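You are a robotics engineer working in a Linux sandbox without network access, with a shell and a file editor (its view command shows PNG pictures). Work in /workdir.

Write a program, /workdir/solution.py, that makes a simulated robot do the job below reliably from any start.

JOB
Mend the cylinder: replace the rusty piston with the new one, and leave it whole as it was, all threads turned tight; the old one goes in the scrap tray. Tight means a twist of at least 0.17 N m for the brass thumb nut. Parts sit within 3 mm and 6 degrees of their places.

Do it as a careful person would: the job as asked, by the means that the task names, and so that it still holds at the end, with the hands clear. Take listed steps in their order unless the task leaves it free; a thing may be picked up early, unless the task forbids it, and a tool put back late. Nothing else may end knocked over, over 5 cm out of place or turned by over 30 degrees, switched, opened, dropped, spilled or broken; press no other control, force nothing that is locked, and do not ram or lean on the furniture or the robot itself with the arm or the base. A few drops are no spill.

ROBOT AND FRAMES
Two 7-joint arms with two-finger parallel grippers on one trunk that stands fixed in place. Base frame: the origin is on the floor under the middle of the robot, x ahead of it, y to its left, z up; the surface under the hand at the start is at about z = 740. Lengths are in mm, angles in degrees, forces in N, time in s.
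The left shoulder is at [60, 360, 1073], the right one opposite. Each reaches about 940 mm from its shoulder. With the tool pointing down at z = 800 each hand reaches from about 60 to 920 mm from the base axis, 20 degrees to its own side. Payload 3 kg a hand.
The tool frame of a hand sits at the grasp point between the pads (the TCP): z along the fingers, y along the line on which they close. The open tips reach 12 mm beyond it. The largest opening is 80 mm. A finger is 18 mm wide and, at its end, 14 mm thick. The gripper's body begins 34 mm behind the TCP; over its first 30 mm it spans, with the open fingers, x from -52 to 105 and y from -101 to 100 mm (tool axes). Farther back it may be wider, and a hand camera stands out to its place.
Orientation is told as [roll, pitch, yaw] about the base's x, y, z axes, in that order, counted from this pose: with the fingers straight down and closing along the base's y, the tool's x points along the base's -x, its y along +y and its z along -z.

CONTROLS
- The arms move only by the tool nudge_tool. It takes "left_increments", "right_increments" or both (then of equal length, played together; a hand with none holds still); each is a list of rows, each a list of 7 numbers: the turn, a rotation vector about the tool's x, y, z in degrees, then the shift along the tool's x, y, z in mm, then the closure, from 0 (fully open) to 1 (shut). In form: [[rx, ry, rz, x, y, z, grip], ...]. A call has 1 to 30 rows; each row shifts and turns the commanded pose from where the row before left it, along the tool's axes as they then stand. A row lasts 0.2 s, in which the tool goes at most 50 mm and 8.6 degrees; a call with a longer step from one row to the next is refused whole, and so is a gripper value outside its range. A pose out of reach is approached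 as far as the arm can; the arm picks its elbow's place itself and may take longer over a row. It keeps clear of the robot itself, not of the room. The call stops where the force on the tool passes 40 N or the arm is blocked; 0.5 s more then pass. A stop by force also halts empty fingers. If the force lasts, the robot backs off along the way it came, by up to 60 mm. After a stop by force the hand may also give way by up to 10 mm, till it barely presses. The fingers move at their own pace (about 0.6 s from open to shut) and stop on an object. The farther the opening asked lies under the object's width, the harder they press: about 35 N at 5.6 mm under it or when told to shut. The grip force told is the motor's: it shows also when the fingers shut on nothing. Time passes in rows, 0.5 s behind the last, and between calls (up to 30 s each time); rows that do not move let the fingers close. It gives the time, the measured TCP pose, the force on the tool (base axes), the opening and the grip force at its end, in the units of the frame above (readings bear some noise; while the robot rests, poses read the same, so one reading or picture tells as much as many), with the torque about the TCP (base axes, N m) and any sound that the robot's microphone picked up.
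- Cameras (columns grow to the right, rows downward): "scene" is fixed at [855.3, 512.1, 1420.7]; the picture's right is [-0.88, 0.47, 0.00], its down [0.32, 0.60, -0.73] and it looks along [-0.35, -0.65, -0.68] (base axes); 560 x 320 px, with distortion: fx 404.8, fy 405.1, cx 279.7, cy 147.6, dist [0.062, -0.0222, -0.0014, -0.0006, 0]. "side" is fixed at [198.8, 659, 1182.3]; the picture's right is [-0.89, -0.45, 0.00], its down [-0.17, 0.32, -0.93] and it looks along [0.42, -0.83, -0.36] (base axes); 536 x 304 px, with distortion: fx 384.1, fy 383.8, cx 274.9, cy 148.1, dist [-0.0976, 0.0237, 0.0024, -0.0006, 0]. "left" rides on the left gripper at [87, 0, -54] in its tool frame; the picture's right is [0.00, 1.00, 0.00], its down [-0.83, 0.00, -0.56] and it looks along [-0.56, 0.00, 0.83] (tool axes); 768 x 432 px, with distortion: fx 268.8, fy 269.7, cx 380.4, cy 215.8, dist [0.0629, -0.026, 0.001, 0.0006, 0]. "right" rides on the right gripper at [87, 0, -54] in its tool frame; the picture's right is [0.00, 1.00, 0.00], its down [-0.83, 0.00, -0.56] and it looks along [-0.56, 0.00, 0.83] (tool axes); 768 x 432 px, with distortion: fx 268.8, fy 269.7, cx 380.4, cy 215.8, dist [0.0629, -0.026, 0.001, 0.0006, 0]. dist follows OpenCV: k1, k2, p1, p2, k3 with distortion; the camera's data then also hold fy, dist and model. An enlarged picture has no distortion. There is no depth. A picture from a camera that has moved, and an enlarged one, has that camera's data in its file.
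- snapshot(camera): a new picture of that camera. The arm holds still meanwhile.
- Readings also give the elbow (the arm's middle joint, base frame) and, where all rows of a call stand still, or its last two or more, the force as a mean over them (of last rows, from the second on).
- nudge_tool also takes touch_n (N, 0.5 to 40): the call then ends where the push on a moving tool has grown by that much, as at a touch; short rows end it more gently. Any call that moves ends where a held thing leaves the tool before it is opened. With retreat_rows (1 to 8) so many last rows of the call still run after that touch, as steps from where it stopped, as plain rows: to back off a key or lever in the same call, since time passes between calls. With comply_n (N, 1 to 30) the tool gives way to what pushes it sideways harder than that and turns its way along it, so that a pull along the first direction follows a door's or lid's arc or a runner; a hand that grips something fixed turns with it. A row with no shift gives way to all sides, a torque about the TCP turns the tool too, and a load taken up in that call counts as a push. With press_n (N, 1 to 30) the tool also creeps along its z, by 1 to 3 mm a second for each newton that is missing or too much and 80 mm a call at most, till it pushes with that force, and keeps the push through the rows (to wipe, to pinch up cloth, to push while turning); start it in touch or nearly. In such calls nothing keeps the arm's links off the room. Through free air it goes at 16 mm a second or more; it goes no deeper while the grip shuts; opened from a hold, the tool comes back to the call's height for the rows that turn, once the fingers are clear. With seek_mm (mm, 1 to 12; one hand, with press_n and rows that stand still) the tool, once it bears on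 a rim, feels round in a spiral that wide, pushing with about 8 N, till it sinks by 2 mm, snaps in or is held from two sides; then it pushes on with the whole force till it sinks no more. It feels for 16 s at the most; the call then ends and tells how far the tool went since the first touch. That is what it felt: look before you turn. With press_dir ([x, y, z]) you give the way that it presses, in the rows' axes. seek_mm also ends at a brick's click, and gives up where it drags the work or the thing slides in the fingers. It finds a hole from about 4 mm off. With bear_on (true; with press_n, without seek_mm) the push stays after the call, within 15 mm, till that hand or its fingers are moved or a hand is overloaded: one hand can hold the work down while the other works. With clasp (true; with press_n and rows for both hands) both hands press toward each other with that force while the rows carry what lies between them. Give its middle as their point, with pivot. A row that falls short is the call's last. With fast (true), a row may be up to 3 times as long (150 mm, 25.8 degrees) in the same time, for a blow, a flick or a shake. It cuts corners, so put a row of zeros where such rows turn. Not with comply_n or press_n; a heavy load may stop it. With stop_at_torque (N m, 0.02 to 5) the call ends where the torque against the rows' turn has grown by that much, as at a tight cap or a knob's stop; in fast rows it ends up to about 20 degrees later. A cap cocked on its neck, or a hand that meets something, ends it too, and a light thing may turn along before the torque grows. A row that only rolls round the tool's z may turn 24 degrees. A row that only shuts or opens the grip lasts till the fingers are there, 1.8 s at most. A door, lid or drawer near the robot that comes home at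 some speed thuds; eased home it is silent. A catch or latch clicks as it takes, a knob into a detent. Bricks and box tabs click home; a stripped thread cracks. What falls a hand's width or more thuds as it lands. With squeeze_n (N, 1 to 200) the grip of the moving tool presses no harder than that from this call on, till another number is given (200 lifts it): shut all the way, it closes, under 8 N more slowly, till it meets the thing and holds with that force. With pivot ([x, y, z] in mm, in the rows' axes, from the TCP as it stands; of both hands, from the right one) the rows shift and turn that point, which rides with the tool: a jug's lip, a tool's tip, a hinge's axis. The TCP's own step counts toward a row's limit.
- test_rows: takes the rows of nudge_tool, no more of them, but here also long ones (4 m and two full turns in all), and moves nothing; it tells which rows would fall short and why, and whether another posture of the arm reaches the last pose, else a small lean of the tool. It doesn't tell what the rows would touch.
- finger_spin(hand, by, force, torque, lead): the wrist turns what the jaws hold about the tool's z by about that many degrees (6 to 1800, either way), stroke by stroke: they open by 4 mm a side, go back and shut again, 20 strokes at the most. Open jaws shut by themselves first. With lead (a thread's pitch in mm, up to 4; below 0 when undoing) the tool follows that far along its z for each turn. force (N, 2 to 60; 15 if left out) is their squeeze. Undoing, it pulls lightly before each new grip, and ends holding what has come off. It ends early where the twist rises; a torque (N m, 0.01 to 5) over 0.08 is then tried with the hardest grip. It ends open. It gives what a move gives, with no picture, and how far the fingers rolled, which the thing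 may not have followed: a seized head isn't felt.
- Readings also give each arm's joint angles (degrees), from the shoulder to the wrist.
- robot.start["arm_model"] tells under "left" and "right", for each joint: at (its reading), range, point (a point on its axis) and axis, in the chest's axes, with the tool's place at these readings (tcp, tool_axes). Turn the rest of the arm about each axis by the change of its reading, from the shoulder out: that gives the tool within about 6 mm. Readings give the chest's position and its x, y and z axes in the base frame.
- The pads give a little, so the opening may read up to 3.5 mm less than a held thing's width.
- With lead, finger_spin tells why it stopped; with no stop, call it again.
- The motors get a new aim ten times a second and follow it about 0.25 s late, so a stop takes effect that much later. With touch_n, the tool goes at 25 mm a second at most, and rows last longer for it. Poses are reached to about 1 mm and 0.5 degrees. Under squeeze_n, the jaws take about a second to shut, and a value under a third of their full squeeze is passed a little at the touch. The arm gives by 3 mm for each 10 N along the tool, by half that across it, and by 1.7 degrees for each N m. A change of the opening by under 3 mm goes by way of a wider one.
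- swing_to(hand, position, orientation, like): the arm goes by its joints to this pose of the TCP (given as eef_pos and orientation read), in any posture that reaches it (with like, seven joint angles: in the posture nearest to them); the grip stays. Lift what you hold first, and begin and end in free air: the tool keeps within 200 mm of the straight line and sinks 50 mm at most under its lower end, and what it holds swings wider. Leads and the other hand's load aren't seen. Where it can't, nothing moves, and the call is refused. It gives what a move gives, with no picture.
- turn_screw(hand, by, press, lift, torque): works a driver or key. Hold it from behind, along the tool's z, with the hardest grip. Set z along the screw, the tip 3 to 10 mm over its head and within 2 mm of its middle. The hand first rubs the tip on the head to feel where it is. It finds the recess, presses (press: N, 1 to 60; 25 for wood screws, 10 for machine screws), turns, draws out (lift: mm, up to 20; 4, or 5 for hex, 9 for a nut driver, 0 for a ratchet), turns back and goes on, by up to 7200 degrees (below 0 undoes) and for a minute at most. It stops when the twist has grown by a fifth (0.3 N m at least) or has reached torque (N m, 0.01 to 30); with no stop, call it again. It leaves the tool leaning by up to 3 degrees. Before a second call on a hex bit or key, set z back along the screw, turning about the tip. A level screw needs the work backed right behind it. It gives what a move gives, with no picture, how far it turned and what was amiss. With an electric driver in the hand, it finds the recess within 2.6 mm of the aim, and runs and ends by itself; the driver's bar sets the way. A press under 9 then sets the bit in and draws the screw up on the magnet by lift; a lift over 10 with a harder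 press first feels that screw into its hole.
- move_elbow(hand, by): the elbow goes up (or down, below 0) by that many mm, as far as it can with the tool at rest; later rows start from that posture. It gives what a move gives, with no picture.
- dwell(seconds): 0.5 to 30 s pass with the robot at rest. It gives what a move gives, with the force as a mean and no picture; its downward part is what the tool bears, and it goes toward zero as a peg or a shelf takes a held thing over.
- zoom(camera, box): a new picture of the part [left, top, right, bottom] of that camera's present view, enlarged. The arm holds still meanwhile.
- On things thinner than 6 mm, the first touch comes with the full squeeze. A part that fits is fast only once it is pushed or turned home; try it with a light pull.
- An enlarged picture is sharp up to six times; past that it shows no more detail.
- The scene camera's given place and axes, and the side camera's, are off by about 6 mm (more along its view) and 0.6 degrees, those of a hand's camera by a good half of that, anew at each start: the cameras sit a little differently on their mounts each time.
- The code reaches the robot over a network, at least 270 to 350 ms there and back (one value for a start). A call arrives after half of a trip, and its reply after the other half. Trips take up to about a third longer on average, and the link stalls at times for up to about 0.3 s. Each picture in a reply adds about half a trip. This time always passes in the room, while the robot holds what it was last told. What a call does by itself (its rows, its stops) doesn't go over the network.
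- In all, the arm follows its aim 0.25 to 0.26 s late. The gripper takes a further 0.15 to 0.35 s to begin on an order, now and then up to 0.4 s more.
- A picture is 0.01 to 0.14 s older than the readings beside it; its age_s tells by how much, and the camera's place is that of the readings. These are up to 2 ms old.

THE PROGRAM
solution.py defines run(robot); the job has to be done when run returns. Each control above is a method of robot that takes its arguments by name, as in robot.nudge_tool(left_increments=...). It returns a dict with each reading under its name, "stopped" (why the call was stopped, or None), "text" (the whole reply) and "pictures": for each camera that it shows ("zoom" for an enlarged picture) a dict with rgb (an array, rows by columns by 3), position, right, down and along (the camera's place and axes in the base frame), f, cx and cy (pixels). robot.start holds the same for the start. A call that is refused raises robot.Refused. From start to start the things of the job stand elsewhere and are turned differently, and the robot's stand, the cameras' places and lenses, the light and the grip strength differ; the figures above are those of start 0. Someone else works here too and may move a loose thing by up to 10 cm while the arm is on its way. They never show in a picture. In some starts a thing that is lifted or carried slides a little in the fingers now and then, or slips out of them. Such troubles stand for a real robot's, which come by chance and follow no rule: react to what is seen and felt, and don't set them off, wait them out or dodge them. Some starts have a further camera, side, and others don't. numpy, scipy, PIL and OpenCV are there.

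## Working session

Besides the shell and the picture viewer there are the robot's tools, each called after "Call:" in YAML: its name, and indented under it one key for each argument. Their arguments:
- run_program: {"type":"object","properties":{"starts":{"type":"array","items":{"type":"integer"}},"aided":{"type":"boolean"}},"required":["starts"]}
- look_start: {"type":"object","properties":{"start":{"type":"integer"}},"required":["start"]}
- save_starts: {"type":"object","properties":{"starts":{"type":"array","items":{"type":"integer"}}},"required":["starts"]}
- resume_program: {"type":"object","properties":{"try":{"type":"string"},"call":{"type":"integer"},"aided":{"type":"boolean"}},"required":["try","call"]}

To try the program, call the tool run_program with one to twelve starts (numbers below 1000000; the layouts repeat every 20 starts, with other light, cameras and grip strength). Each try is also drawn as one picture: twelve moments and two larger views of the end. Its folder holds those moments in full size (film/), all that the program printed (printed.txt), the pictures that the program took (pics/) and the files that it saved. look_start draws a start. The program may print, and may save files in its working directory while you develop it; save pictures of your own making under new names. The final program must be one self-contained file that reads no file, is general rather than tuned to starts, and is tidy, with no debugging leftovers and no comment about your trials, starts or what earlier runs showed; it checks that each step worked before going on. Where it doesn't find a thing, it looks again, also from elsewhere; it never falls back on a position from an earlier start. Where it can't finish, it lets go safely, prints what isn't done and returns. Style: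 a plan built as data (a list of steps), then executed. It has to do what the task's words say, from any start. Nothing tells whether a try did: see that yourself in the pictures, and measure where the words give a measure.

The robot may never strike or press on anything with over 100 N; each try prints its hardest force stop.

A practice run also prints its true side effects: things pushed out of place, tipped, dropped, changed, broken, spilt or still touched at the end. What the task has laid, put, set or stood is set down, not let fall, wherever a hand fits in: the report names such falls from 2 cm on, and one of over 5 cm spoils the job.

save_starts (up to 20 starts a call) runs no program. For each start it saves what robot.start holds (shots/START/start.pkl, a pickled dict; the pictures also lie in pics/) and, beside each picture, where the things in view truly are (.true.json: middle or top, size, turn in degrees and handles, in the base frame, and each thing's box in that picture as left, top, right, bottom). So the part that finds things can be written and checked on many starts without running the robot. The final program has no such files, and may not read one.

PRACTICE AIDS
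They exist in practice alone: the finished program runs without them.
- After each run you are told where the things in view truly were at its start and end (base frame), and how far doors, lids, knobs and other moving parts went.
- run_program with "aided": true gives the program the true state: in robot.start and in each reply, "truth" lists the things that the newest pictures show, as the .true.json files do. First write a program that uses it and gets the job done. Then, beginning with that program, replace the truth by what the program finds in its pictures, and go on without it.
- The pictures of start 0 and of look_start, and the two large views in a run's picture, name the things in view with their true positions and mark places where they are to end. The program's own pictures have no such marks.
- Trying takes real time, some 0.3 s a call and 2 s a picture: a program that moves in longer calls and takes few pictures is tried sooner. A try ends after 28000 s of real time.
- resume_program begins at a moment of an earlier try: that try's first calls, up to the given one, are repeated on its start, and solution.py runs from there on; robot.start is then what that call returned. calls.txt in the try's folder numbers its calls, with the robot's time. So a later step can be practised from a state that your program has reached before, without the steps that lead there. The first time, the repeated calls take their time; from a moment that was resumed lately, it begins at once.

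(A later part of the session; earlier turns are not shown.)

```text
start 27: the program ran to its end; ended at 689 s after 265 calls; force stops 0; side effects: none; picture: runs/011_start27/film.png
truly, at the start (base frame, mm): demonstration cylinder middle [549.0, 111.0, 805.0], turned -137.0 degrees; new piston middle [742.0, 182.0, 799.0], turned -107.0 degrees; cylinder cover middle [549.0, 111.0, 841.0], turned -137.0 degrees; brass thumb nut middle [582.0, 141.0, 855.0], turned -137.0 degrees; brass thumb nut middle [517.0, 82.0, 855.0], turned -137.0 degrees; rusty piston middle [549.0, 111.0, 833.0], turned -137.0 degrees; scrap tray top [649.0, -158.0, 756.0], turned 91.0 degrees; scrap tray middle [649.0, -158.0, 767.0], turned -89.0 degrees; cylinder service board middle [586.0, 92.0, 746.0], turned -89.0 degrees
truly, at the end (base frame, mm): demonstration cylinder middle [549.0, 112.0, 805.0], turned -137.0 degrees; new piston middle [549.0, 112.0, 833.0], turned -139.0 degrees; cylinder cover middle [550.0, 111.0, 841.0], turned -137.0 degrees; brass thumb nut middle [582.0, 142.0, 856.0], turned 140.0 degrees; brass thumb nut middle [517.0, 82.0, 856.0], turned 158.0 degrees; rusty piston middle [650.0, -155.0, 803.0], turned -152.0 degrees; scrap tray top [649.0, -157.0, 756.0], turned 91.0 degrees
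.3, 918.5] o[-0.1, 0.2, -31.4] F[0.6, -0.1, 0.3] Tz0.02 op32.9 j7 8.8
  #250 zoom {'camera': 'left', 'box': [304, 46, 585, 270]}
     fit_plate: 80.0 [549.78 112.2  752.  ] yaw 43.06 tilt 0.0 d [0.06 0.01] -0.16
  #251 t663.2 l n12 {'touch_n': 6.0} p[516.3, 82.4, 866.1] o[0.0, -0.2, -31.0] F[-0.4, -0.8, 0.8] Tz0.01 op32.9 j7 14.4 STOP stopped in row 12 (left hand): TOUCH
Setback while trying to tighten the first nut: something is in the way of the left hand.
  #252 t664.7 l n3  p[516.6, 83.0, 911.2] o[0.0, -0.3, -31.0] F[0.2, 0.2, -0.8] Tz-0.03 op32.9 j7 9.7
  #253 t665.8 l n1  p[517.2, 81.6, 918.0] o[0.0, -0.2, -31.6] F[-0.6, 0.8, -0.6] Tz-0.01 op32.9 j7 8.7
  #254 zoom {'camera': 'left', 'box': [305, 45, 587, 269]}
     fit_plate: 80.0 [549.88 111.87 752.  ] yaw 43.02 tilt 0.0 d [ 0.17 -0.31] -0.19
  #255 t669.8 l n11 {'touch_n': 6.0} p[518.1, 82.5, 866.1] o[0.2, 0.1, -31.2] F[-0.3, 0.0, 0.3] Tz-0.01 op32.9 j7 14.1 STOP stopped in row 11 (left hand): TOUCH
Setback while trying to tighten the first nut: something is in the way of the left hand.
  #256 t671.2 l n3  p[517.5, 81.9, 910.5] o[0.1, 0.0, -31.1] F[0.1, 0.1, -0.1] Tz0.02 op32.9 j7 9.8
  #257 t672.3 l n1  p[517.6, 82.4, 918.7] o[0.2, 0.1, -31.2] F[0.7, -0.8, 0.6] Tz-0.03 op32.9 j7 8.9
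  #258 zoom {'camera': 'left', 'box': [303, 46, 583, 270]}
     fit_plate: 80.0 [550.12 112.09 752.  ] yaw 43.04 tilt 0.0 d [ 0.4  -0.09] -0.17
  #259 t676.4 l n12 {'touch_n': 6.0} p[518.1, 82.8, 866.1] o[0.2, 0.1, -31.2] F[-0.9, -0.4, 0.3] Tz0.02 op32.9 j7 13.8 STOP stopped in row 12 (left hand): TOUCH
Setback while trying to tighten the first nut: something is in the way of the left hand.
  #260 t677.9 l n3  p[519.9, 82.3, 908.4] o[-0.3, 0.2, -31.2] F[0.3, 0.1, 0.1] Tz-0.04 op32.9 j7 9.1
  #261 t679.0 l n1  p[516.6, 83.0, 918.2] o[0.2, 0.0, -31.2] F[0.2, -0.7, -0.5] Tz-0.01 op32.9 j7 8.7
  #262 zoom {'camera': 'left', 'box': [303, 48, 583, 270]}
     fit_plate: 80.0 [549.85 111.87 752.  ] yaw 43.07 tilt 0.0 d [ 0.14 -0.31] -0.14
  #263 t683.2 l n12 {'touch_n': 6.0} p[517.8, 81.9, 866.1] o[0.2, -0.3, -31.5] F[-0.7, -0.7, -0.3] Tz0.01 op32.9 j7 13.4 STOP stopped in row 12 (left hand): TOUCH
Setback while trying to tighten the first nut: something is in the way of the left hand.
  #264 t684.6 l n3  p[518.3, 83.3, 909.9] o[-0.3, -0.2, -31.6] F[0.5, 0.1, 0.2] Tz-0.03 op32.9 j7 8.4
  #265 t688.9 l n17  p[349.1, 478.0, 1101.2] o[0.0, -0.3, -0.2] F[-0.2, 0.5, -0.1] Tz0.03 op32.9 j7 -25.2
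Not done from tighten the first nut

start 28: the program ran to its end; ended at 892 s after 388 calls; force stops 0; side effects: none; picture: runs/011_start28/film.png
truly, at the start (base frame, mm): demonstration cylinder middle [701.0, 59.0, 805.0], turned -89.0 degrees; new piston middle [636.0, 357.0, 799.0], turned -27.0 degrees; cylinder cover middle [701.0, 59.0, 841.0], turned -89.0 degrees; brass thumb nut middle [700.0, 103.0, 855.0], turned -89.0 degrees; brass thumb nut middle [701.0, 15.0, 855.0], turned -89.0 degrees; rusty piston middle [701.0, 59.0, 833.0], turned -89.0 degrees; scrap tray top [723.0, -118.0, 756.0], turned 92.0 degrees; cylinder service board middle [655.0, 130.0, 746.0], turned -88.0 degrees; scrap tray middle [723.0, -118.0, 767.0], turned -88.0 degrees
truly, at the end (base frame, mm): demonstration cylinder middle [701.0, 59.0, 805.0], turned -89.0 degrees; new piston middle [702.0, 59.0, 833.0], turned -52.0 degrees; cylinder cover middle [702.0, 59.0, 841.0], turned -89.0 degrees; brass thumb nut middle [701.0, 103.0, 856.0], turned 47.0 degrees; brass thumb nut middle [702.0, 15.0, 855.0], turned -133.0 degrees; rusty piston middle [723.0, -117.0, 803.0], turned -103.0 degrees; scrap tray top [724.0, -118.0, 756.0], turned 92.0 degrees; cylinder service board middle [656.0, 130.0, 746.0], turned -88.0 degrees; scrap tray middle [724.0, -118.0, 767.0], turned -88.0 degrees; cylinder leaflet middle [968.0, 132.0, 873.0], turned -89.0 degrees
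camera': 'left', 'box': [331, 177, 437, 284]}
     TRUTH brass thumb nut (702.0, 15.0, 855.0) 0 -133.0
     fit_outline: brass n1 [702.14  14.65 847.83] yaw 90.62 tilt 0.0 miss 0.10 d [-0.03 -0.06 -0.56]
PROBE second nut -1
  #370 t866.5 l n3  p[700.1, 103.3, 919.4] o[0.2, 0.1, -21.4] F[-0.3, 0.3, 0.1] Tz-0.02 op33.2 j7 -1.1
  #371 zoom {'camera': 'left', 'box': [183, 46, 461, 278]}
     fit_plate: 80.0 [701.63  58.32 752.  ] yaw 90.83 tilt 0.0 d [-0.06 -0.4 ] 0.22
  #372 t871.2 l n12 {'touch_n': 6.0} p[701.7, 104.6, 865.0] o[0.2, 0.1, -21.9] F[0.1, 0.8, -0.1] Tz0.0 op33.2 j7 -1.8
  #373 t872.2 l n1 {'touch_n': 6.0} p[701.7, 104.6, 862.9] o[-0.3, 0.2, -22.4] F[-1.1, 0.3, -0.6] Tz0.01 op33.2 j7 -2.7
  #374 t873.4 l n1 {'touch_n': 6.0} p[701.0, 103.3, 863.3] o[0.1, -0.4, -21.9] F[0.1, -0.1, -0.4] Tz-0.05 op33.2 j7 -1.8
  #375 t874.6 l n1 {'squeeze_n': 200.0} p[701.0, 102.9, 863.3] o[0.1, -0.4, -21.4] F[0.11, 0.08, -0.05] Tz-0.01 op24.1 j7 -1.3
  #376 t875.8 l n2  p[701.0, 102.9, 863.3] o[0.1, -0.4, -20.7] F[0.5, -0.3, 0.8] Tz-0.19 op24.1 j7 -0.6
  #377 t877.1 l n2  p[701.0, 102.9, 863.3] o[0.1, -0.4, -19.0] F[1.2, 2.8, 0.2] Tz-0.15 op24.1 j7 1.0
  #378 t878.4 l n2  p[701.0, 102.9, 863.3] o[0.1, -0.4, -17.5] F[-1.2, 0.0, -0.3] Tz-0.15 op24.1 j7 2.3
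  #379 t879.7 l n2  p[701.0, 102.9, 863.3] o[0.1, -0.3, -16.1] F[-2.8, 2.3, 1.8] Tz-0.17 op24.1 j7 3.6
  #380 t881.0 l n2  p[701.3, 102.8, 863.3] o[0.1, -0.1, -14.6] F[-4.2, 1.5, 1.1] Tz-0.1 op24.1 j7 4.9
  #381 t882.3 l n2  p[701.5, 102.8, 863.3] o[0.1, -0.4, -13.0] F[-3.2, 1.5, 0.8] Tz-0.16 op24.1 j7 6.4
  #382 t883.6 l n2  p[701.5, 102.9, 863.6] o[0.1, -0.4, -11.5] F[-0.3, 0.3, -0.3] Tz-0.17 op24.1 j7 7.8
  #383 t884.8 l n2  p[701.5, 102.9, 863.6] o[0.1, -0.4, -10.0] F[0.6, 1.0, 1.0] Tz-0.11 op23.8 j7 9.2
  #384 t886.1 l n2  p[701.5, 102.9, 863.6] o[0.1, -0.4, -8.5] F[1.8, 2.1, -0.5] Tz-0.09 op23.8 j7 10.6
  #385 t887.3 l n2  p[701.7, 102.9, 863.6] o[0.1, -0.4, -7.0] F[-2.5, 2.9, 0.8] Tz-0.01 op23.8 j7 11.9
CURVE second nut -1 -0.7:0.19 -2.4:0.15 -3.9:0.15 -5.3:0.17 -6.8:0.10 -8.4:0.16 -9.9:0.17 -11.4:0.11 -12.9:0.09 -14.4:0.01
  #386 t889.4 l n1  p[701.6, 102.9, 863.6] o[0.1, -0.4, -7.0] F[-0.17, 0.65, 0.07] Tz0.02 op33.0 j7 12.0
  #387 t891.0 l n3  p[702.4, 101.9, 920.2] o[0.2, -0.4, -7.0] F[-0.3, 0.2, -0.5] Tz-0.02 op33.0 j7 12.5
  #388 zoom {'camera': 'left', 'box': [328, 173, 432, 279]}
     fit_outline: brass n1 [701.19 102.63 847.99] yaw 90.62 tilt 0.0 miss 0.11 d [-0.02 -0.09 -0.28]
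FINISHED at call 388

start 29: the program ran to its end; ended at 810 s after 350 calls; force stops 0; side effects: none; picture: runs/011_start29/film.png
truly, at the start (base frame, mm): demonstration cylinder middle [461.0, -138.0, 805.0], turned -85.0 degrees; new piston middle [602.0, 4.0, 799.0], turned -50.0 degrees; cylinder cover middle [461.0, -138.0, 841.0], turned -85.0 degrees; brass thumb nut middle [457.0, -94.0, 855.0], turned -85.0 degrees; brass thumb nut middle [465.0, -182.0, 855.0], turned -85.0 degrees; rusty piston middle [461.0, -138.0, 833.0], turned -85.0 degrees; scrap tray top [558.0, -344.0, 756.0], turned 92.0 degrees; scrap tray middle [558.0, -344.0, 767.0], turned -88.0 degrees; cylinder service board middle [490.0, -96.0, 746.0], turned -88.0 degrees
truly, at the end (base frame, mm): demonstration cylinder middle [461.0, -138.0, 805.0], turned -85.0 degrees; new piston middle [461.0, -138.0, 833.0], turned -34.0 degrees; cylinder cover middle [461.0, -138.0, 841.0], turned -86.0 degrees; brass thumb nut middle [457.0, -94.0, 856.0], turned 75.0 degrees; brass thumb nut middle [465.0, -182.0, 855.0], turned -4.0 degrees; rusty piston middle [555.0, -342.0, 803.0], turned -112.0 degrees; scrap tray top [558.0, -344.0, 756.0], turned 92.0 degrees; cylinder service board middle [490.0, -96.0, 746.0], turned -88.0 degrees; scrap tray middle [558.0, -344.0, 767.0], turned -88.0 degrees; cylinder leaflet middle [843.0, -48.0, 873.0], turned -86.0 degrees; yellow light sensor middle [444.0, 668.0, 749.0], turned -15.0 degrees
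85.0 r n3  p[464.7, -182.7, 917.0] o[0.1, -0.2, 38.7] F[0.1, 0.5, -0.3] Tz-0.04 op32.8 j7 -42.5
  #332 zoom {'camera': 'right', 'box': [326, 181, 437, 293]}
     TRUTH brass thumb nut (465.0, -182.0, 855.0) 0 -4.0
     fit_outline: brass n1 [ 464.99 -181.82  847.67] yaw 95.16 tilt 0.0 miss 0.05 d [-0.04  0.03  0.12]
PROBE second nut -1
  #333 t787.1 r n3  p[456.0, -95.1, 917.5] o[-0.4, 0.1, 33.8] F[-0.4, 1.0, -0.1] Tz-0.02 op32.8 j7 -29.0
  #334 zoom {'camera': 'right', 'box': [176, 0, 493, 261]}
     fit_plate: 80.0 [ 460.95 -138.67  752.  ] yaw 94.95 tilt 0.0 d [-0.12 -0.65] -0.20
  #335 t790.7 r n11 {'touch_n': 6.0} p[456.9, -92.2, 861.8] o[0.0, -0.2, 33.8] F[0.8, 0.1, -0.7] Tz0.02 op32.8 j7 -33.7
  #336 t791.8 r n1 {'touch_n': 6.0} p[457.0, -94.1, 863.0] o[0.0, -0.2, 33.8] F[0.0, 0.5, 0.4] Tz-0.02 op32.8 j7 -33.9
  #337 t793.2 r n1 {'squeeze_n': 200.0} p[457.1, -94.2, 862.9] o[0.5, 0.0, 33.8] F[-0.08, -0.45, 0.12] Tz0.01 op24.1 j7 -34.1
  #338 t794.4 r n2  p[457.1, -94.2, 862.9] o[0.5, 0.3, 35.0] F[-1.7, 0.4, 2.8] Tz-0.18 op24.0 j7 -34.9
  #339 t795.7 r n2  p[457.1, -94.1, 863.0] o[0.0, 0.2, 36.4] F[-0.2, 0.4, 1.1] Tz-0.13 op24.0 j7 -35.9
  #340 t796.9 r n2  p[457.1, -94.1, 863.0] o[0.0, 0.2, 37.8] F[1.0, -0.3, 0.0] Tz-0.13 op24.0 j7 -37.1
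  #341 t798.1 r n2  p[457.1, -94.1, 863.1] o[0.0, 0.2, 39.4] F[-1.5, 0.6, 0.9] Tz-0.16 op24.0 j7 -38.5
  #342 t799.4 r n2  p[457.1, -94.1, 863.1] o[0.0, 0.2, 40.8] F[-1.8, 0.1, 0.9] Tz-0.11 op24.0 j7 -39.7
  #343 t800.6 r n2  p[457.1, -94.1, 863.1] o[0.0, 0.2, 42.6] F[-0.1, 1.2, -0.5] Tz-0.14 op24.0 j7 -41.2
  #344 t801.9 r n2  p[457.1, -94.1, 863.1] o[0.0, 0.2, 44.0] F[-1.0, 0.3, 0.2] Tz-0.07 op24.0 j7 -42.4
  #345 t803.1 r n2  p[457.1, -94.1, 863.1] o[0.0, 0.2, 45.4] F[-0.3, 0.6, 0.3] Tz-0.02 op24.0 j7 -43.7
  #346 t804.3 r n2  p[457.1, -94.1, 863.2] o[0.0, 0.1, 46.9] F[1.2, 0.5, 0.1] Tz-0.12 op24.0 j7 -45.0
  #347 t805.6 r n2  p[457.1, -94.1, 863.2] o[0.0, 0.2, 48.4] F[-3.1, 1.2, -0.6] Tz-0.02 op24.0 j7 -46.3
CURVE second nut -1 -1.2:0.18 -2.6:0.13 -4.0:0.13 -5.6:0.16 -7.0:0.11 -8.8:0.14 -10.2:0.07 -11.6:0.02 -13.1:0.12 -14.6:0.02
  #348 t807.8 r n1  p[457.1, -94.1, 863.2] o[0.0, 0.2, 48.5] F[-0.04, 0.17, 0.13] Tz0.01 op32.9 j7 -46.4
  #349 t809.3 r n3  p[458.5, -94.4, 917.3] o[0.0, 0.1, 48.5] F[0.3, -0.5, 0.7] Tz0.03 op32.9 j7 -40.9
  #350 zoom {'camera': 'right', 'box': [328, 178, 439, 291]}
     fit_outline: brass n1 [457.02 -94.13 848.38] yaw 95.16 tilt 0.0 miss 0.11 d [-0.09  0.07  0.7 ]
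FINISHED at call 350

start 30: the program ran to its end; ended at 678 s after 270 calls; force stops 0; side effects: none; picture: runs/011_start30/film.png
truly, at the start (base frame, mm): demonstration cylinder middle [528.0, -7.0, 805.0], turned -123.0 degrees; new piston middle [524.0, 248.0, 799.0], turned -93.0 degrees; cylinder cover middle [528.0, -7.0, 841.0], turned -123.0 degrees; brass thumb nut middle [552.0, 29.0, 855.0], turned -123.0 degrees; brass thumb nut middle [504.0, -44.0, 855.0], turned -123.0 degrees; rusty piston middle [528.0, -7.0, 833.0], turned -123.0 degrees; scrap tray top [569.0, -296.0, 756.0], turned 92.0 degrees; scrap tray middle [569.0, -296.0, 767.0], turned -88.0 degrees; cylinder service board middle [500.0, -48.0, 746.0], turned -88.0 degrees
truly, at the end (base frame, mm): demonstration cylinder middle [528.0, -8.0, 805.0], turned -124.0 degrees; new piston middle [528.0, -8.0, 833.0], turned -113.0 degrees; cylinder cover middle [528.0, -7.0, 841.0], turned -124.0 degrees; brass thumb nut middle [439.0, 153.0, 759.0], turned 113.0 degrees; brass thumb nut middle [503.0, -44.0, 856.0], turned 88.0 degrees; rusty piston middle [568.0, -294.0, 803.0], turned -153.0 degrees; scrap tray top [569.0, -296.0, 756.0], turned 92.0 degrees; scrap tray middle [569.0, -296.0, 767.0], turned -88.0 degrees
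  #256 t646.5 l n13  p[552.6, 30.2, 910.8] o[-0.3, -0.2, 65.3] F[0.0, -0.4, -0.3] Tz0.05 op23.9 j7 70.7
     carry: [552.18  28.71 848.  ] yaw 65.09 tilt 0.0
  #257 zoom {'camera': 'left', 'box': [281, 0, 556, 238]}
     TRUTH brass thumb nut (553.0, 30.0, 904.0) 0 -153.0
     fit_plate: 80.0 None
     fit_plate: 80.0 None
  #258 t651.5 l n13  p[431.3, 69.5, 1011.7] o[-0.3, 0.0, -38.4] F[0.1, -0.2, -1.2] Tz-0.01 op23.9 j7 -15.6
  #259 snapshot {'camera': 'left'}
     TRUTH brass thumb nut (431.0, 70.0, 1005.0) 0 104.0
     fit_plate: 80.0 [526.61  -8.5  752.  ] yaw 56.44 tilt 0.0 d [-1.29 -0.5 ] -0.07
Setback while trying to screw on the second nut: the cylinder is not where it was last seen.
  #260 t655.6 l n13  p[550.9, 29.9, 909.3] o[0.2, -0.2, 64.7] F[-0.3, 0.4, 0.9] Tz-0.01 op23.9 j7 70.6
     carry: [552.18  28.71 848.  ] yaw 65.09 tilt 0.0
  #261 zoom {'camera': 'left', 'box': [273, 0, 549, 240]}
     TRUTH brass thumb nut (551.0, 30.0, 902.0) 1 -153.0
     fit_plate: 80.0 None
     fit_plate: 80.0 None
  #262 t661.0 l n15  p[429.2, 68.3, 1011.3] o[0.2, -0.1, -37.7] F[0.6, -0.2, -0.2] Tz-0.01 op23.9 j7 -14.3
  #263 snapshot {'camera': 'left'}
     TRUTH brass thumb nut (429.0, 68.0, 1004.0) 1 105.0
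     fit_plate: 80.0 [526.43  -8.42 752.  ] yaw 56.44 tilt 0.0 d [-1.47 -0.43] -0.08
Setback while trying to screw on the second nut: the cylinder is not where it was last seen.
  #264 t664.2 l n8  p[443.0, 147.2, 823.4] o[0.0, -0.1, -29.0] F[-0.5, 0.2, -0.6] Tz0.0 op23.9 j7 24.9
     carry: [440. 150. 752.] yaw -28.90 tilt 0.0
  #265 zoom {'camera': 'left', 'box': [306, 237, 470, 401]}
     TRUTH brass thumb nut (443.0, 147.0, 817.0) 0 113.0
     fit_outline: brass n1 [442.67 146.85 809.28] yaw -28.97 tilt 0.1 miss 0.06 d [-0.03  0.02  0.36]
     see_grip: [ 0.41 -0.23 13.99] vs grip [ 0.37  0.   14.3 ] turn [-0.    0.17 -0.  ]
  #266 t668.4 l n13 {'touch_n': 4.0} p[437.6, 151.6, 772.5] o[0.0, -0.1, -29.0] F[-1.1, -0.4, -0.5] Tz0.02 op23.9 j7 35.0
  #267 t670.5 l n10 {'touch_n': 3.0} p[439.8, 152.9, 766.2] o[-0.1, 0.5, -28.9] F[-1.3, 0.1, 0.6] Tz0.01 op23.9 j7 35.0 STOP stopped in row 6 (left hand): TOUCH
  #268 t671.9 l n1  p[439.8, 152.8, 766.2] o[-0.1, 0.5, -28.9] F[0.03, 0.03, 0.1] Tz-0.01 op33.3 j7 35.0
  #269 t673.4 l n3  p[439.6, 153.7, 822.3] o[-0.1, 0.5, -28.9] F[-0.5, 0.1, 0.3] Tz-0.01 op33.3 j7 23.2
  #270 t677.9 l n18  p[347.1, 480.7, 1096.6] o[-0.5, -0.2, -0.1] F[0.9, -0.3, -0.4] Tz-0.01 op33.3 j7 -34.7
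Not done from screw on the second nut

start 31: the program ran to its end; ended at 817 s after 345 calls; force stops 0; side effects: none; picture: runs/011_start31/film.png
truly, at the start (base frame, mm): demonstration cylinder middle [669.0, 157.0, 805.0], turned -139.0 degrees; new piston middle [677.0, 300.0, 799.0], turned -17.0 degrees; cylinder cover middle [669.0, 157.0, 841.0], turned -139.0 degrees; brass thumb nut middle [702.0, 185.0, 855.0], turned -139.0 degrees; brass thumb nut middle [636.0, 128.0, 855.0], turned -139.0 degrees; rusty piston middle [669.0, 157.0, 833.0], turned -139.0 degrees; scrap tray top [711.0, -70.0, 756.0], turned 89.0 degrees; scrap tray middle [711.0, -70.0, 767.0], turned -91.0 degrees; cylinder service board middle [654.0, 180.0, 746.0], turned -91.0 degrees; cylinder leaflet middle [961.0, 7.0, 873.0], turned -81.0 degrees
truly, at the end (base frame, mm): demonstration cylinder middle [669.0, 156.0, 805.0], turned -139.0 degrees; new piston middle [669.0, 156.0, 833.0], turned 10.0 degrees; cylinder cover middle [670.0, 156.0, 841.0], turned -139.0 degrees; brass thumb nut middle [702.0, 185.0, 856.0], turned 8.0 degrees; brass thumb nut middle [636.0, 128.0, 855.0], turned 162.0 degrees; rusty piston middle [708.0, -74.0, 803.0], turned -155.0 degrees; scrap tray top [711.0, -70.0, 756.0], turned 89.0 degrees; cylinder service board middle [654.0, 180.0, 746.0], turned -91.0 degrees; scrap tray middle [711.0, -70.0, 767.0], turned -91.0 degrees; cylinder leaflet middle [961.0, 7.0, 873.0], turned -81.0 degrees
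.0) 0 162.0
     fit_outline: brass n1 [635.54 127.72 848.36] yaw 40.70 tilt 0.0 miss 0.07 d [-0.02 -0.08  0.01]
PROBE second nut -1
  #328 t794.4 l n3  p[702.7, 185.8, 917.8] o[-0.1, 0.3, -15.4] F[-0.1, -0.8, -0.1] Tz0.02 op32.6 j7 3.8
  #329 zoom {'camera': 'left', 'box': [172, 0, 491, 258]}
     fit_plate: 80.0 [669.01 156.05 752.  ] yaw 40.75 tilt 0.0 d [ 0.1  -0.44] 0.05
  #330 t798.2 l n11 {'touch_n': 6.0} p[701.5, 184.3, 862.9] o[0.1, -0.2, -14.8] F[0.6, 0.8, 0.4] Tz0.0 op32.6 j7 6.1
  #331 t799.2 l n1 {'touch_n': 6.0} p[701.6, 184.8, 863.9] o[0.1, -0.3, -15.3] F[0.6, -0.6, -0.2] Tz-0.02 op32.6 j7 5.6
  #332 t800.7 l n1 {'squeeze_n': 200.0} p[701.8, 185.4, 863.7] o[-0.1, 0.3, -15.3] F[-0.05, 1.01, 0.07] Tz0.02 op23.6 j7 5.3
  #333 t802.0 l n2  p[701.9, 185.3, 863.7] o[0.0, 0.3, -14.1] F[-3.7, 3.8, 0.6] Tz-0.1 op23.6 j7 6.5
  #334 t803.3 l n2  p[701.8, 185.3, 863.7] o[0.0, 0.0, -12.7] F[-2.6, 3.1, 0.5] Tz-0.13 op23.6 j7 7.8
  #335 t804.6 l n2  p[701.9, 185.3, 863.7] o[0.0, 0.1, -11.3] F[-3.1, 3.5, 1.0] Tz-0.08 op23.6 j7 9.0
  #336 t805.9 l n2  p[701.9, 185.3, 863.7] o[0.0, 0.2, -9.6] F[-4.1, 1.8, 1.1] Tz-0.21 op23.6 j7 10.6
  #337 t807.1 l n2  p[701.9, 185.2, 863.7] o[0.0, 0.3, -8.2] F[-2.9, 0.4, 0.2] Tz-0.2 op23.6 j7 11.8
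  #338 t808.3 l n2  p[701.9, 185.2, 863.7] o[0.1, 0.1, -6.6] F[-2.9, 2.0, -0.4] Tz-0.12 op23.6 j7 13.4
  #339 t809.6 l n2  p[702.0, 185.2, 863.7] o[0.1, 0.2, -5.2] F[-3.4, 2.6, 1.8] Tz-0.1 op23.6 j7 14.6
  #340 t810.9 l n2  p[702.0, 185.2, 863.7] o[0.0, 0.2, -3.8] F[0.5, 0.2, 0.0] Tz-0.19 op23.6 j7 15.8
  #341 t812.2 l n2  p[702.0, 185.1, 863.7] o[0.0, 0.2, -2.0] F[1.6, -0.2, 0.0] Tz-0.13 op23.6 j7 17.4
  #342 t813.4 l n2  p[702.0, 185.1, 863.7] o[0.0, 0.2, -0.6] F[1.3, -1.0, 0.5] Tz-0.2 op23.6 j7 18.6
CURVE second nut -1 -1.2:0.10 -2.6:0.13 -4.0:0.08 -5.7:0.21 -7.1:0.20 -8.7:0.12 -10.1:0.10 -11.5:0.19 -13.3:0.13 -14.7:0.20
  #343 t815.2 l n1  p[702.0, 185.1, 863.8] o[0.0, 0.2, -0.6] F[-0.02, -0.1, 0.03] Tz-0.01 op32.9 j7 18.7
  #344 t816.7 l n3  p[701.7, 184.8, 918.1] o[0.0, 0.2, -0.6] F[-0.9, -0.6, -1.2] Tz-0.01 op32.9 j7 18.1
  #345 zoom {'camera': 'left', 'box': [329, 180, 435, 287]}
     TRUTH demonstration cylinder (669.0, 156.0, 805.0) 0 -139.0
     TRUTH new piston (669.0, 156.0, 833.0) 0 10.0
     TRUTH brass thumb nut (702.0, 185.0, 856.0) 0 8.0
     TRUTH brass thumb nut (636.0, 128.0, 855.0) 0 162.0
     fit_outline: brass n1 [702.26 185.12 848.72] yaw 40.70 tilt 0.0 miss 0.05 d [-0.01 -0.06  0.28]
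FINISHED at call 345

start 32: the program ran to its end; ended at 356 s after 134 calls; force stops 0; side effects: none; picture: runs/011_start32/film.png
truly, at the start (base frame, mm): demonstration cylinder middle [681.0, 80.0, 805.0], turned -88.0 degrees; new piston middle [631.0, 254.0, 799.0], turned -146.0 degrees; cylinder cover middle [681.0, 80.0, 841.0], turned -88.0 degrees; brass thumb nut middle [680.0, 124.0, 855.0], turned -88.0 degrees; brass thumb nut middle [683.0, 36.0, 855.0], turned -88.0 degrees; rusty piston middle [681.0, 80.0, 833.0], turned -88.0 degrees; scrap tray top [724.0, -125.0, 756.0], turned 92.0 degrees; scrap tray middle [724.0, -125.0, 767.0], turned -88.0 degrees; cylinder service board middle [657.0, 123.0, 746.0], turned -88.0 degrees
truly, at the end (base frame, mm): demonstration cylinder middle [681.0, 80.0, 805.0], turned -88.0 degrees; new piston middle [631.0, 254.0, 799.0], turned -146.0 degrees; cylinder cover middle [683.0, 391.0, 765.0], turned 2.0 degrees; brass thumb nut middle [599.0, -110.0, 759.0], turned -65.0 degrees; brass thumb nut middle [559.0, -50.0, 759.0], turned -152.0 degrees; rusty piston middle [681.0, 80.0, 833.0], turned -88.0 degrees; scrap tray top [724.0, -125.0, 756.0], turned 92.0 degrees
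gers.
  #117 t329.0 l n7  p[683.6, 390.4, 827.5] o[-0.3, -0.1, 2.8] F[0.3, 0.3, -0.2] Tz0.0 op0.0 j7 -6.9 STOP stopped in row 1 (left hand): the held thing left the tool
Setback while trying to take off the cover: the cover slipped out of the fingers.
  #118 t330.5 l n1  p[683.6, 389.8, 827.5] o[-0.3, -0.1, 2.7] F[0.03, 0.16, -0.27] Tz0.01 op10.1 j7 -6.9
  #119 t332.3 l n5  p[682.7, 390.2, 910.0] o[-0.3, -0.1, 2.7] F[0.0, -0.3, -0.4] Tz0.02 op10.1 j7 -5.1
  #120 t335.0 l n9  p[568.3, 132.1, 1009.6] o[0.0, -0.1, -24.1] F[0.7, -1.1, -0.4] Tz0.02 op10.1 j7 0.0
  #121 snapshot {'camera': 'left'}
     fit_plate: 80.0 [680.58  79.74 752.  ] yaw 92.37 tilt 0.0 d [-1.1   0.07] 0.03
  #122 t338.6 l n9  p[647.0, 417.5, 916.8] o[-0.2, 0.3, -37.2] F[0.1, 0.6, -0.5] Tz-0.03 op10.1 j7 -45.8
  #123 zoom {'camera': 'left', 'box': [302, 134, 457, 300]}
  #124 t341.3 l n6  p[637.3, 387.3, 913.6] o[-0.1, -0.3, 2.6] F[-0.2, 0.4, -0.7] Tz0.01 op10.1 j7 -5.2
  #125 zoom {'camera': 'left', 'box': [316, 144, 450, 293]}
  #126 t343.9 l n6  p[649.0, 360.2, 915.3] o[0.2, -0.1, 43.2] F[-0.1, 0.1, 0.8] Tz0.03 op10.1 j7 36.6
  #127 zoom {'camera': 'left', 'box': [300, 133, 457, 301]}
     fit_outline: brass n3 [683.08 390.59 751.92] yaw -176.00 tilt 0.0 miss 0.08 d [-0.05 -0.    0.36]
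     best_grip: None
Setback while trying to take off the cover: no hand can bring the cover to the mat.
  #128 t347.3 l n9  p[565.2, 132.4, 1008.4] o[0.2, 0.1, -24.5] F[-0.2, -0.1, 0.1] Tz0.0 op10.1 j7 -0.6
  #129 snapshot {'camera': 'left'}
     fit_plate: 80.0 [680.74  79.66 752.  ] yaw 92.37 tilt 0.0 d [-0.94 -0.02] 0.02
     best_grip: None
Setback while trying to take off the cover: no hand can bring the cover to the mat.
  #130 t349.1 l n1  p[568.9, 131.9, 1010.6] o[-0.3, 0.0, -24.5] F[-0.2, 0.0, 1.1] Tz-0.02 op10.1 j7 -1.2
  #131 snapshot {'camera': 'left'}
     fit_plate: 80.0 [680.66  79.78 752.  ] yaw 92.36 tilt 0.0 d [-1.02  0.11] 0.02
     best_grip: None
Setback while trying to take off the cover: no hand can bring the cover to the mat.
  #132 t350.9 l n1  p[568.4, 131.0, 1009.5] o[0.1, -0.1, -24.2] F[0.0, 0.1, 0.1] Tz0.0 op10.1 j7 -0.4
  #133 snapshot {'camera': 'left'}
     fit_plate: 80.0 [680.72  79.75 752.  ] yaw 92.36 tilt 0.0 d [-0.96  0.08] 0.02
     best_grip: None
Setback while trying to take off the cover: no hand can bring the cover to the mat.
  #134 t355.5 l n15  p[349.6, 479.9, 1100.8] o[-0.2, 0.0, 0.1] F[-0.1, -0.8, -1.0] Tz0.0 op10.1 j7 -5.4
Not done from take off the cover

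start 33: the program ran to its end; ended at 820 s after 353 calls; force stops 0; side effects: none; picture: runs/011_start33/film.png
truly, at the start (base frame, mm): demonstration cylinder middle [552.0, 22.0, 805.0], turned -90.0 degrees; new piston middle [656.0, -114.0, 799.0], turned 105.0 degrees; cylinder cover middle [552.0, 22.0, 841.0], turned -90.0 degrees; brass thumb nut middle [552.0, 66.0, 855.0], turned -90.0 degrees; brass thumb nut middle [552.0, -22.0, 855.0], turned -90.0 degrees; rusty piston middle [552.0, 22.0, 833.0], turned -90.0 degrees; scrap tray top [682.0, -292.0, 756.0], turned 54.0 degrees; scrap tray middle [682.0, -292.0, 767.0], turned -126.0 degrees; cylinder service board middle [591.0, -157.0, 746.0], turned -88.0 degrees
truly, at the end (base frame, mm): demonstration cylinder middle [552.0, 22.0, 805.0], turned -90.0 degrees; new piston middle [552.0, 22.0, 833.0], turned 99.0 degrees; cylinder cover middle [552.0, 22.0, 841.0], turned -90.0 degrees; brass thumb nut middle [552.0, 66.0, 856.0], turned 70.0 degrees; brass thumb nut middle [552.0, -22.0, 855.0], turned -11.0 degrees; rusty piston middle [682.0, -291.0, 803.0], turned -121.0 degrees; scrap tray top [682.0, -292.0, 756.0], turned 54.0 degrees; cylinder service board middle [591.0, -157.0, 746.0], turned -88.0 degrees; scrap tray middle [682.0, -292.0, 767.0], turned -126.0 degrees; cylinder leaflet middle [933.0, -84.0, 873.0], turned -99.0 degrees; yellow light sensor middle [544.0, 618.0, 749.0], turned -15.0 degrees
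06] Tz-0.04 op33.0 j7 -3.8
  #335 t796.6 r n3  p[551.6, -22.3, 918.1] o[0.0, 0.0, 49.6] F[-0.2, 0.7, 0.3] Tz-0.01 op33.0 j7 -6.4
  #336 zoom {'camera': 'right', 'box': [319, 176, 421, 281]}
     TRUTH brass thumb nut (552.0, 66.0, 856.0) 0 61.0
     TRUTH brass thumb nut (552.0, -22.0, 855.0) 0 -11.0
     fit_outline: brass n1 [551.84 -22.02 847.71] yaw 90.00 tilt 0.0 miss 0.06 d [ 0.01 -0.02 -0.07]
PROBE second nut -1
  #337 t798.6 r n3  p[552.3, 66.3, 918.1] o[0.1, 0.3, 40.6] F[-0.2, -0.2, 0.6] Tz0.01 op33.0 j7 9.7
  #338 zoom {'camera': 'right', 'box': [165, 0, 484, 255]}
     fit_plate: 80.0 [551.85  21.63 752.  ] yaw 89.75 tilt 0.0 d [ 0.02 -0.37] -0.25
  #339 t802.5 r n12 {'touch_n': 6.0} p[552.2, 65.6, 862.7] o[-0.3, -0.3, 40.8] F[0.2, -0.9, -0.1] Tz0.01 op33.0 j7 11.5
  #340 t803.7 r n1 {'squeeze_n': 200.0} p[551.9, 66.2, 862.6] o[-0.3, -0.3, 40.8] F[-0.43, 1.07, -0.16] Tz0.02 op23.9 j7 11.5
  #341 t804.9 r n2  p[551.9, 66.2, 862.6] o[-0.2, -0.4, 42.4] F[-1.5, 1.3, -0.4] Tz-0.01 op23.8 j7 10.0
  #342 t806.1 r n2  p[551.9, 66.2, 862.6] o[-0.1, -0.3, 43.9] F[-1.5, 2.0, 1.1] Tz-0.06 op23.6 j7 8.6
  #343 t807.4 r n2  p[551.8, 66.1, 862.6] o[-0.1, -0.4, 45.3] F[0.5, 2.6, 0.3] Tz-0.21 op23.6 j7 7.3
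  #344 t808.6 r n2  p[551.8, 66.1, 862.6] o[0.0, -0.4, 46.6] F[-0.7, 2.9, 0.1] Tz-0.16 op23.6 j7 6.0
  #345 t809.9 r n2  p[551.8, 66.1, 862.6] o[0.0, -0.4, 48.1] F[-1.6, 2.1, 0.0] Tz-0.08 op23.6 j7 4.6
  #346 t811.1 r n2  p[551.8, 66.0, 862.6] o[-0.1, -0.3, 49.7] F[0.7, 5.5, 0.5] Tz-0.19 op23.6 j7 3.2
  #347 t812.4 r n2  p[551.8, 66.0, 862.6] o[-0.1, -0.4, 51.3] F[-2.0, 4.0, -0.9] Tz-0.17 op23.6 j7 1.7
  #348 t813.7 r n2  p[551.8, 66.0, 862.6] o[-0.1, -0.4, 52.8] F[-1.9, 3.6, -0.7] Tz-0.15 op23.6 j7 0.4
  #349 t815.0 r n2  p[551.8, 66.0, 862.6] o[-0.1, -0.4, 54.2] F[-2.9, 2.2, 1.2] Tz-0.11 op23.6 j7 -1.0
  #350 t816.2 r n2  p[551.8, 66.0, 862.6] o[0.0, -0.1, 55.7] F[-2.3, 2.6, 0.5] Tz-0.09 op23.6 j7 -2.4
CURVE second nut -1 -1.6:0.01 -3.1:0.06 -4.5:0.21 -5.8:0.16 -7.3:0.08 -8.9:0.19 -10.5:0.17 -12.0:0.15 -13.4:0.11 -14.9:0.09
  #351 t817.9 r n1  p[552.3, 65.3, 862.7] o[0.0, -0.1, 55.9] F[-0.57, 0.67, 0.21] Tz0.0 op32.7 j7 -2.6
  #352 t819.4 r n3  p[551.8, 65.6, 916.7] o[0.0, -0.2, 55.8] F[0.2, 0.0, 0.6] Tz-0.02 op32.7 j7 -4.4
  #353 zoom {'camera': 'right', 'box': [318, 177, 422, 283]}
     TRUTH brass thumb nut (552.0, 66.0, 856.0) 0 70.0
     fit_outline: brass n1 [551.84  65.98 848.36] yaw 90.00 tilt 0.0 miss 0.06 d [ 0.01 -0.02  0.37]
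FINISHED at call 353

start 34: the program ran to its end; ended at 800 s after 342 calls; force stops 0; side effects: none; picture: runs/011_start34/film.png
truly, at the start (base frame, mm): demonstration cylinder middle [610.0, 3.0, 805.0], turned -96.0 degrees; new piston middle [742.0, 115.0, 799.0], turned -80.0 degrees; cylinder cover middle [610.0, 3.0, 841.0], turned -96.0 degrees; brass thumb nut middle [615.0, 46.0, 855.0], turned -96.0 degrees; brass thumb nut middle [605.0, -41.0, 855.0], turned -96.0 degrees; rusty piston middle [610.0, 3.0, 833.0], turned -96.0 degrees; scrap tray top [639.0, -260.0, 756.0], turned 89.0 degrees; scrap tray middle [639.0, -260.0, 767.0], turned -91.0 degrees; cylinder service board middle [585.0, -9.0, 746.0], turned -91.0 degrees; cylinder leaflet middle [926.0, 62.0, 873.0], turned -85.0 degrees
truly, at the end (base frame, mm): demonstration cylinder middle [611.0, 2.0, 805.0], turned -96.0 degrees; new piston middle [611.0, 2.0, 833.0], turned -113.0 degrees; cylinder cover middle [611.0, 2.0, 841.0], turned -97.0 degrees; brass thumb nut middle [616.0, 46.0, 856.0], turned -39.0 degrees; brass thumb nut middle [606.0, -42.0, 855.0], turned -107.0 degrees; rusty piston middle [635.0, -264.0, 803.0], turned -119.0 degrees; scrap tray top [639.0, -260.0, 756.0], turned 89.0 degrees; cylinder service board middle [585.0, -9.0, 746.0], turned -91.0 degrees; cylinder leaflet middle [926.0, 62.0, 873.0], turned -85.0 degrees; scrap tray middle [639.0, -260.0, 767.0], turned -91.0 degrees
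 -41.6, 916.0] o[0.3, 0.1, 45.3] F[-0.3, 0.1, 1.0] Tz0.01 op33.2 j7 -10.8
  #324 zoom {'camera': 'right', 'box': [328, 175, 434, 283]}
     TRUTH brass thumb nut (606.0, -42.0, 855.0) 0 -107.0
     fit_outline: brass n1 [606.63 -41.22 847.42] yaw 83.72 tilt 0.0 miss 0.12 d [-0.1   0.08  0.09]
PROBE second nut -1
  #325 t777.8 r n3  p[618.0, 45.9, 918.1] o[0.0, 0.1, 36.5] F[0.1, -0.6, 0.3] Tz-0.01 op33.2 j7 4.2
  #326 zoom {'camera': 'right', 'box': [169, 0, 498, 252]}
     fit_plate: 80.0 [611.55   1.72 752.  ] yaw 83.60 tilt 0.0 d [ 0.01 -0.72] -0.12
  #327 t781.5 r n12 {'touch_n': 6.0} p[616.8, 45.1, 862.4] o[0.1, 0.0, 36.1] F[0.2, -0.5, 0.1] Tz0.0 op33.2 j7 5.0
  #328 t782.5 r n1 {'touch_n': 6.0} p[615.9, 46.7, 862.8] o[0.1, 0.0, 36.1] F[-0.2, -0.4, -0.4] Tz0.0 op33.2 j7 5.2
  #329 t784.1 r n1 {'squeeze_n': 200.0} p[616.0, 46.4, 862.8] o[0.0, -0.2, 36.1] F[0.11, -0.22, 0.07] Tz0.02 op24.3 j7 5.3
  #330 t785.4 r n2  p[616.0, 46.4, 862.8] o[0.0, -0.2, 37.3] F[0.3, 0.6, -0.5] Tz-0.14 op24.3 j7 4.2
  #331 t786.6 r n2  p[616.0, 46.4, 862.8] o[0.0, -0.2, 38.7] F[-0.1, 0.4, -0.6] Tz-0.09 op24.3 j7 2.9
  #332 t787.8 r n2  p[616.0, 46.4, 862.8] o[0.0, -0.2, 40.1] F[-0.2, 1.6, -0.1] Tz-0.06 op24.3 j7 1.6
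  #333 t789.0 r n2  p[616.0, 46.4, 862.8] o[0.0, -0.2, 41.7] F[-1.3, 0.8, 0.7] Tz-0.1 op24.3 j7 0.2
  #334 t790.2 r n2  p[615.9, 46.5, 862.8] o[0.0, -0.2, 43.3] F[-0.6, -0.5, 0.4] Tz-0.02 op24.3 j7 -1.3
  #335 t791.5 r n2  p[615.9, 46.5, 862.8] o[0.0, -0.2, 44.8] F[-0.4, -0.2, 0.5] Tz-0.13 op24.3 j7 -2.6
  #336 t792.7 r n2  p[615.9, 46.5, 862.8] o[0.0, -0.2, 46.3] F[0.1, -0.5, -0.4] Tz-0.1 op24.3 j7 -4.0
  #337 t793.9 r n2  p[615.9, 46.5, 862.8] o[0.1, -0.2, 47.8] F[-0.8, 0.3, 0.9] Tz-0.08 op24.3 j7 -5.4
  #338 t795.1 r n2  p[615.9, 46.5, 862.8] o[0.1, -0.2, 49.2] F[-0.3, 0.8, 1.4] Tz-0.02 op24.3 j7 -6.7
  #339 t796.4 r n2  p[615.9, 46.5, 862.9] o[0.1, -0.2, 50.8] F[-0.3, 0.6, -0.3] Tz-0.08 op24.3 j7 -8.1
CURVE second nut -1 -1.2:0.14 -2.6:0.09 -4.0:0.06 -5.6:0.10 -7.2:0.02 -8.7:0.13 -10.2:0.10 -11.7:0.08 -13.1:0.02 -14.7:0.08
  #340 t798.2 r n1  p[615.9, 46.5, 862.8] o[0.1, -0.2, 50.8] F[0.06, 0.38, 0.23] Tz0.02 op33.4 j7 -8.2
  #341 t799.6 r n3  p[615.5, 46.5, 918.5] o[0.1, -0.2, 50.8] F[0.5, 0.3, -0.5] Tz-0.02 op33.4 j7 -8.9
  #342 zoom {'camera': 'right', 'box': [327, 171, 433, 279]}
     TRUTH brass thumb nut (616.0, 46.0, 856.0) 0 -39.0
     fit_outline: brass n1 [616.27  46.23 847.63] yaw 83.72 tilt 0.0 miss 0.11 d [-0.09  0.06 -0.09]
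FINISHED at call 342

start 36: the program ran to its end; ended at 819 s after 354 calls; force stops 0; side effects: none; picture: runs/011_start36/film.png
truly, at the start (base frame, mm): demonstration cylinder middle [619.0, 4.0, 805.0], turned -91.0 degrees; new piston middle [556.0, 162.0, 799.0], turned -71.0 degrees; cylinder cover middle [619.0, 4.0, 841.0], turned -91.0 degrees; brass thumb nut middle [620.0, 48.0, 855.0], turned -91.0 degrees; brass thumb nut middle [618.0, -40.0, 855.0], turned -91.0 degrees; rusty piston middle [619.0, 4.0, 833.0], turned -91.0 degrees; scrap tray top [665.0, -254.0, 756.0], turned 92.0 degrees; scrap tray middle [665.0, -254.0, 767.0], turned -88.0 degrees; cylinder service board middle [598.0, -6.0, 746.0], turned -88.0 degrees; cylinder leaflet middle [882.0, 7.0, 873.0], turned -90.0 degrees
truly, at the end (base frame, mm): demonstration cylinder middle [619.0, 4.0, 805.0], turned -91.0 degrees; new piston middle [619.0, 4.0, 833.0], turned -65.0 degrees; cylinder cover middle [619.0, 4.0, 841.0], turned -92.0 degrees; brass thumb nut middle [620.0, 48.0, 856.0], turned 52.0 degrees; brass thumb nut middle [618.0, -40.0, 855.0], turned -28.0 degrees; rusty piston middle [662.0, -259.0, 803.0], turned -114.0 degrees; scrap tray top [665.0, -254.0, 756.0], turned 91.0 degrees; cylinder service board middle [599.0, -6.0, 746.0], turned -89.0 degrees; cylinder leaflet middle [882.0, 7.0, 873.0], turned -90.0 degrees; scrap tray middle [665.0, -254.0, 767.0], turned -89.0 degrees; yellow light sensor middle [544.0, 619.0, 749.0], turned -15.0 degrees
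 j7 -6.1
  #335 zoom {'camera': 'right', 'box': [327, 171, 433, 278]}
     fit_outline: brass n1 [618.54 -40.63 847.88] yaw 88.63 tilt 0.0 miss 0.05 d [-0.02  0.01 -0.17]
PROBE second nut -1
  #336 t795.9 r n3  p[621.3, 44.9, 918.0] o[-0.2, 0.1, 36.1] F[-0.7, -0.1, -0.1] Tz0.02 op32.4 j7 8.4
  #337 zoom {'camera': 'right', 'box': [177, 0, 496, 253]}
     fit_plate: 80.0 [619.76   3.04 752.  ] yaw 88.76 tilt 0.0 d [ 0.15 -0.31] 0.12
  #338 t799.7 r n12 {'touch_n': 6.0} p[620.6, 49.4, 863.1] o[-0.1, 0.0, 36.2] F[-0.3, 0.5, 1.2] Tz0.01 op32.4 j7 9.4
  #339 t800.8 r n1 {'touch_n': 6.0} p[620.0, 48.3, 863.5] o[-0.1, -0.1, 35.7] F[0.3, -0.2, -0.2] Tz-0.02 op32.4 j7 9.9
  #340 t801.8 r n1 {'touch_n': 6.0} p[620.9, 48.3, 862.4] o[-0.1, -0.1, 36.2] F[0.2, -0.5, 0.2] Tz-0.01 op32.4 j7 9.3
  #341 t803.3 r n1 {'squeeze_n': 200.0} p[620.7, 48.6, 862.5] o[-0.1, -0.1, 36.2] F[-0.38, 0.53, 0.24] Tz-0.04 op24.4 j7 9.3
  #342 t804.6 r n2  p[620.7, 48.6, 862.5] o[0.0, -0.1, 37.5] F[-0.5, -0.1, 0.6] Tz-0.16 op24.4 j7 8.1
  #343 t805.8 r n2  p[620.7, 48.6, 862.5] o[0.0, -0.1, 39.0] F[-2.8, -0.5, -0.1] Tz-0.09 op24.4 j7 6.7
  #344 t807.1 r n2  p[620.7, 48.6, 862.5] o[0.0, -0.1, 40.4] F[-2.5, 2.8, 0.4] Tz-0.1 op24.4 j7 5.5
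  #345 t808.3 r n2  p[620.7, 48.6, 862.5] o[0.0, 0.0, 41.9] F[-2.7, 1.8, -0.1] Tz-0.17 op24.4 j7 4.1
  #346 t809.6 r n2  p[620.7, 48.6, 862.5] o[0.0, -0.1, 43.4] F[-1.9, 3.8, 0.6] Tz-0.02 op24.4 j7 2.7
  #347 t810.8 r n2  p[620.6, 48.7, 862.5] o[0.0, -0.2, 45.0] F[1.5, 3.4, 1.0] Tz-0.09 op24.4 j7 1.2
  #348 t812.1 r n2  p[620.6, 48.7, 862.5] o[0.1, -0.2, 46.5] F[-0.8, 0.6, 0.1] Tz-0.14 op24.4 j7 -0.1
  #349 t813.4 r n2  p[620.6, 48.7, 862.5] o[0.0, -0.2, 47.8] F[-0.5, 0.5, -0.4] Tz-0.14 op24.4 j7 -1.3
  #350 t814.6 r n2  p[620.6, 48.7, 862.5] o[0.1, -0.2, 49.3] F[0.2, 2.7, -0.4] Tz-0.11 op24.4 j7 -2.7
  #351 t815.8 r n2  p[620.6, 48.7, 862.5] o[0.1, -0.2, 50.9] F[-2.0, 1.5, -0.3] Tz-0.16 op24.4 j7 -4.3
CURVE second nut -1 -1.3:0.16 -2.8:0.09 -4.2:0.10 -5.7:0.17 -7.2:0.02 -8.8:0.09 -10.3:0.14 -11.6:0.14 -13.1:0.11 -14.7:0.16
  #352 t817.3 r n1  p[621.5, 47.8, 862.6] o[0.1, -0.2, 51.0] F[-0.94, 0.79, 0.32] Tz0.05 op33.4 j7 -4.4
  #353 t818.7 r n3  p[621.0, 46.6, 916.5] o[0.1, -0.2, 51.1] F[-0.6, 0.3, -0.5] Tz0.02 op33.4 j7 -5.6
  #354 zoom {'camera': 'right', 'box': [328, 171, 434, 279]}
     TRUTH brass thumb nut (620.0, 48.0, 856.0) 0 52.0
     fit_outline: brass n1 [620.54  47.43 848.06] yaw 88.63 tilt 0.0 miss 0.21 d [-0.12  0.09  0.29]
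FINISHED at call 354
```

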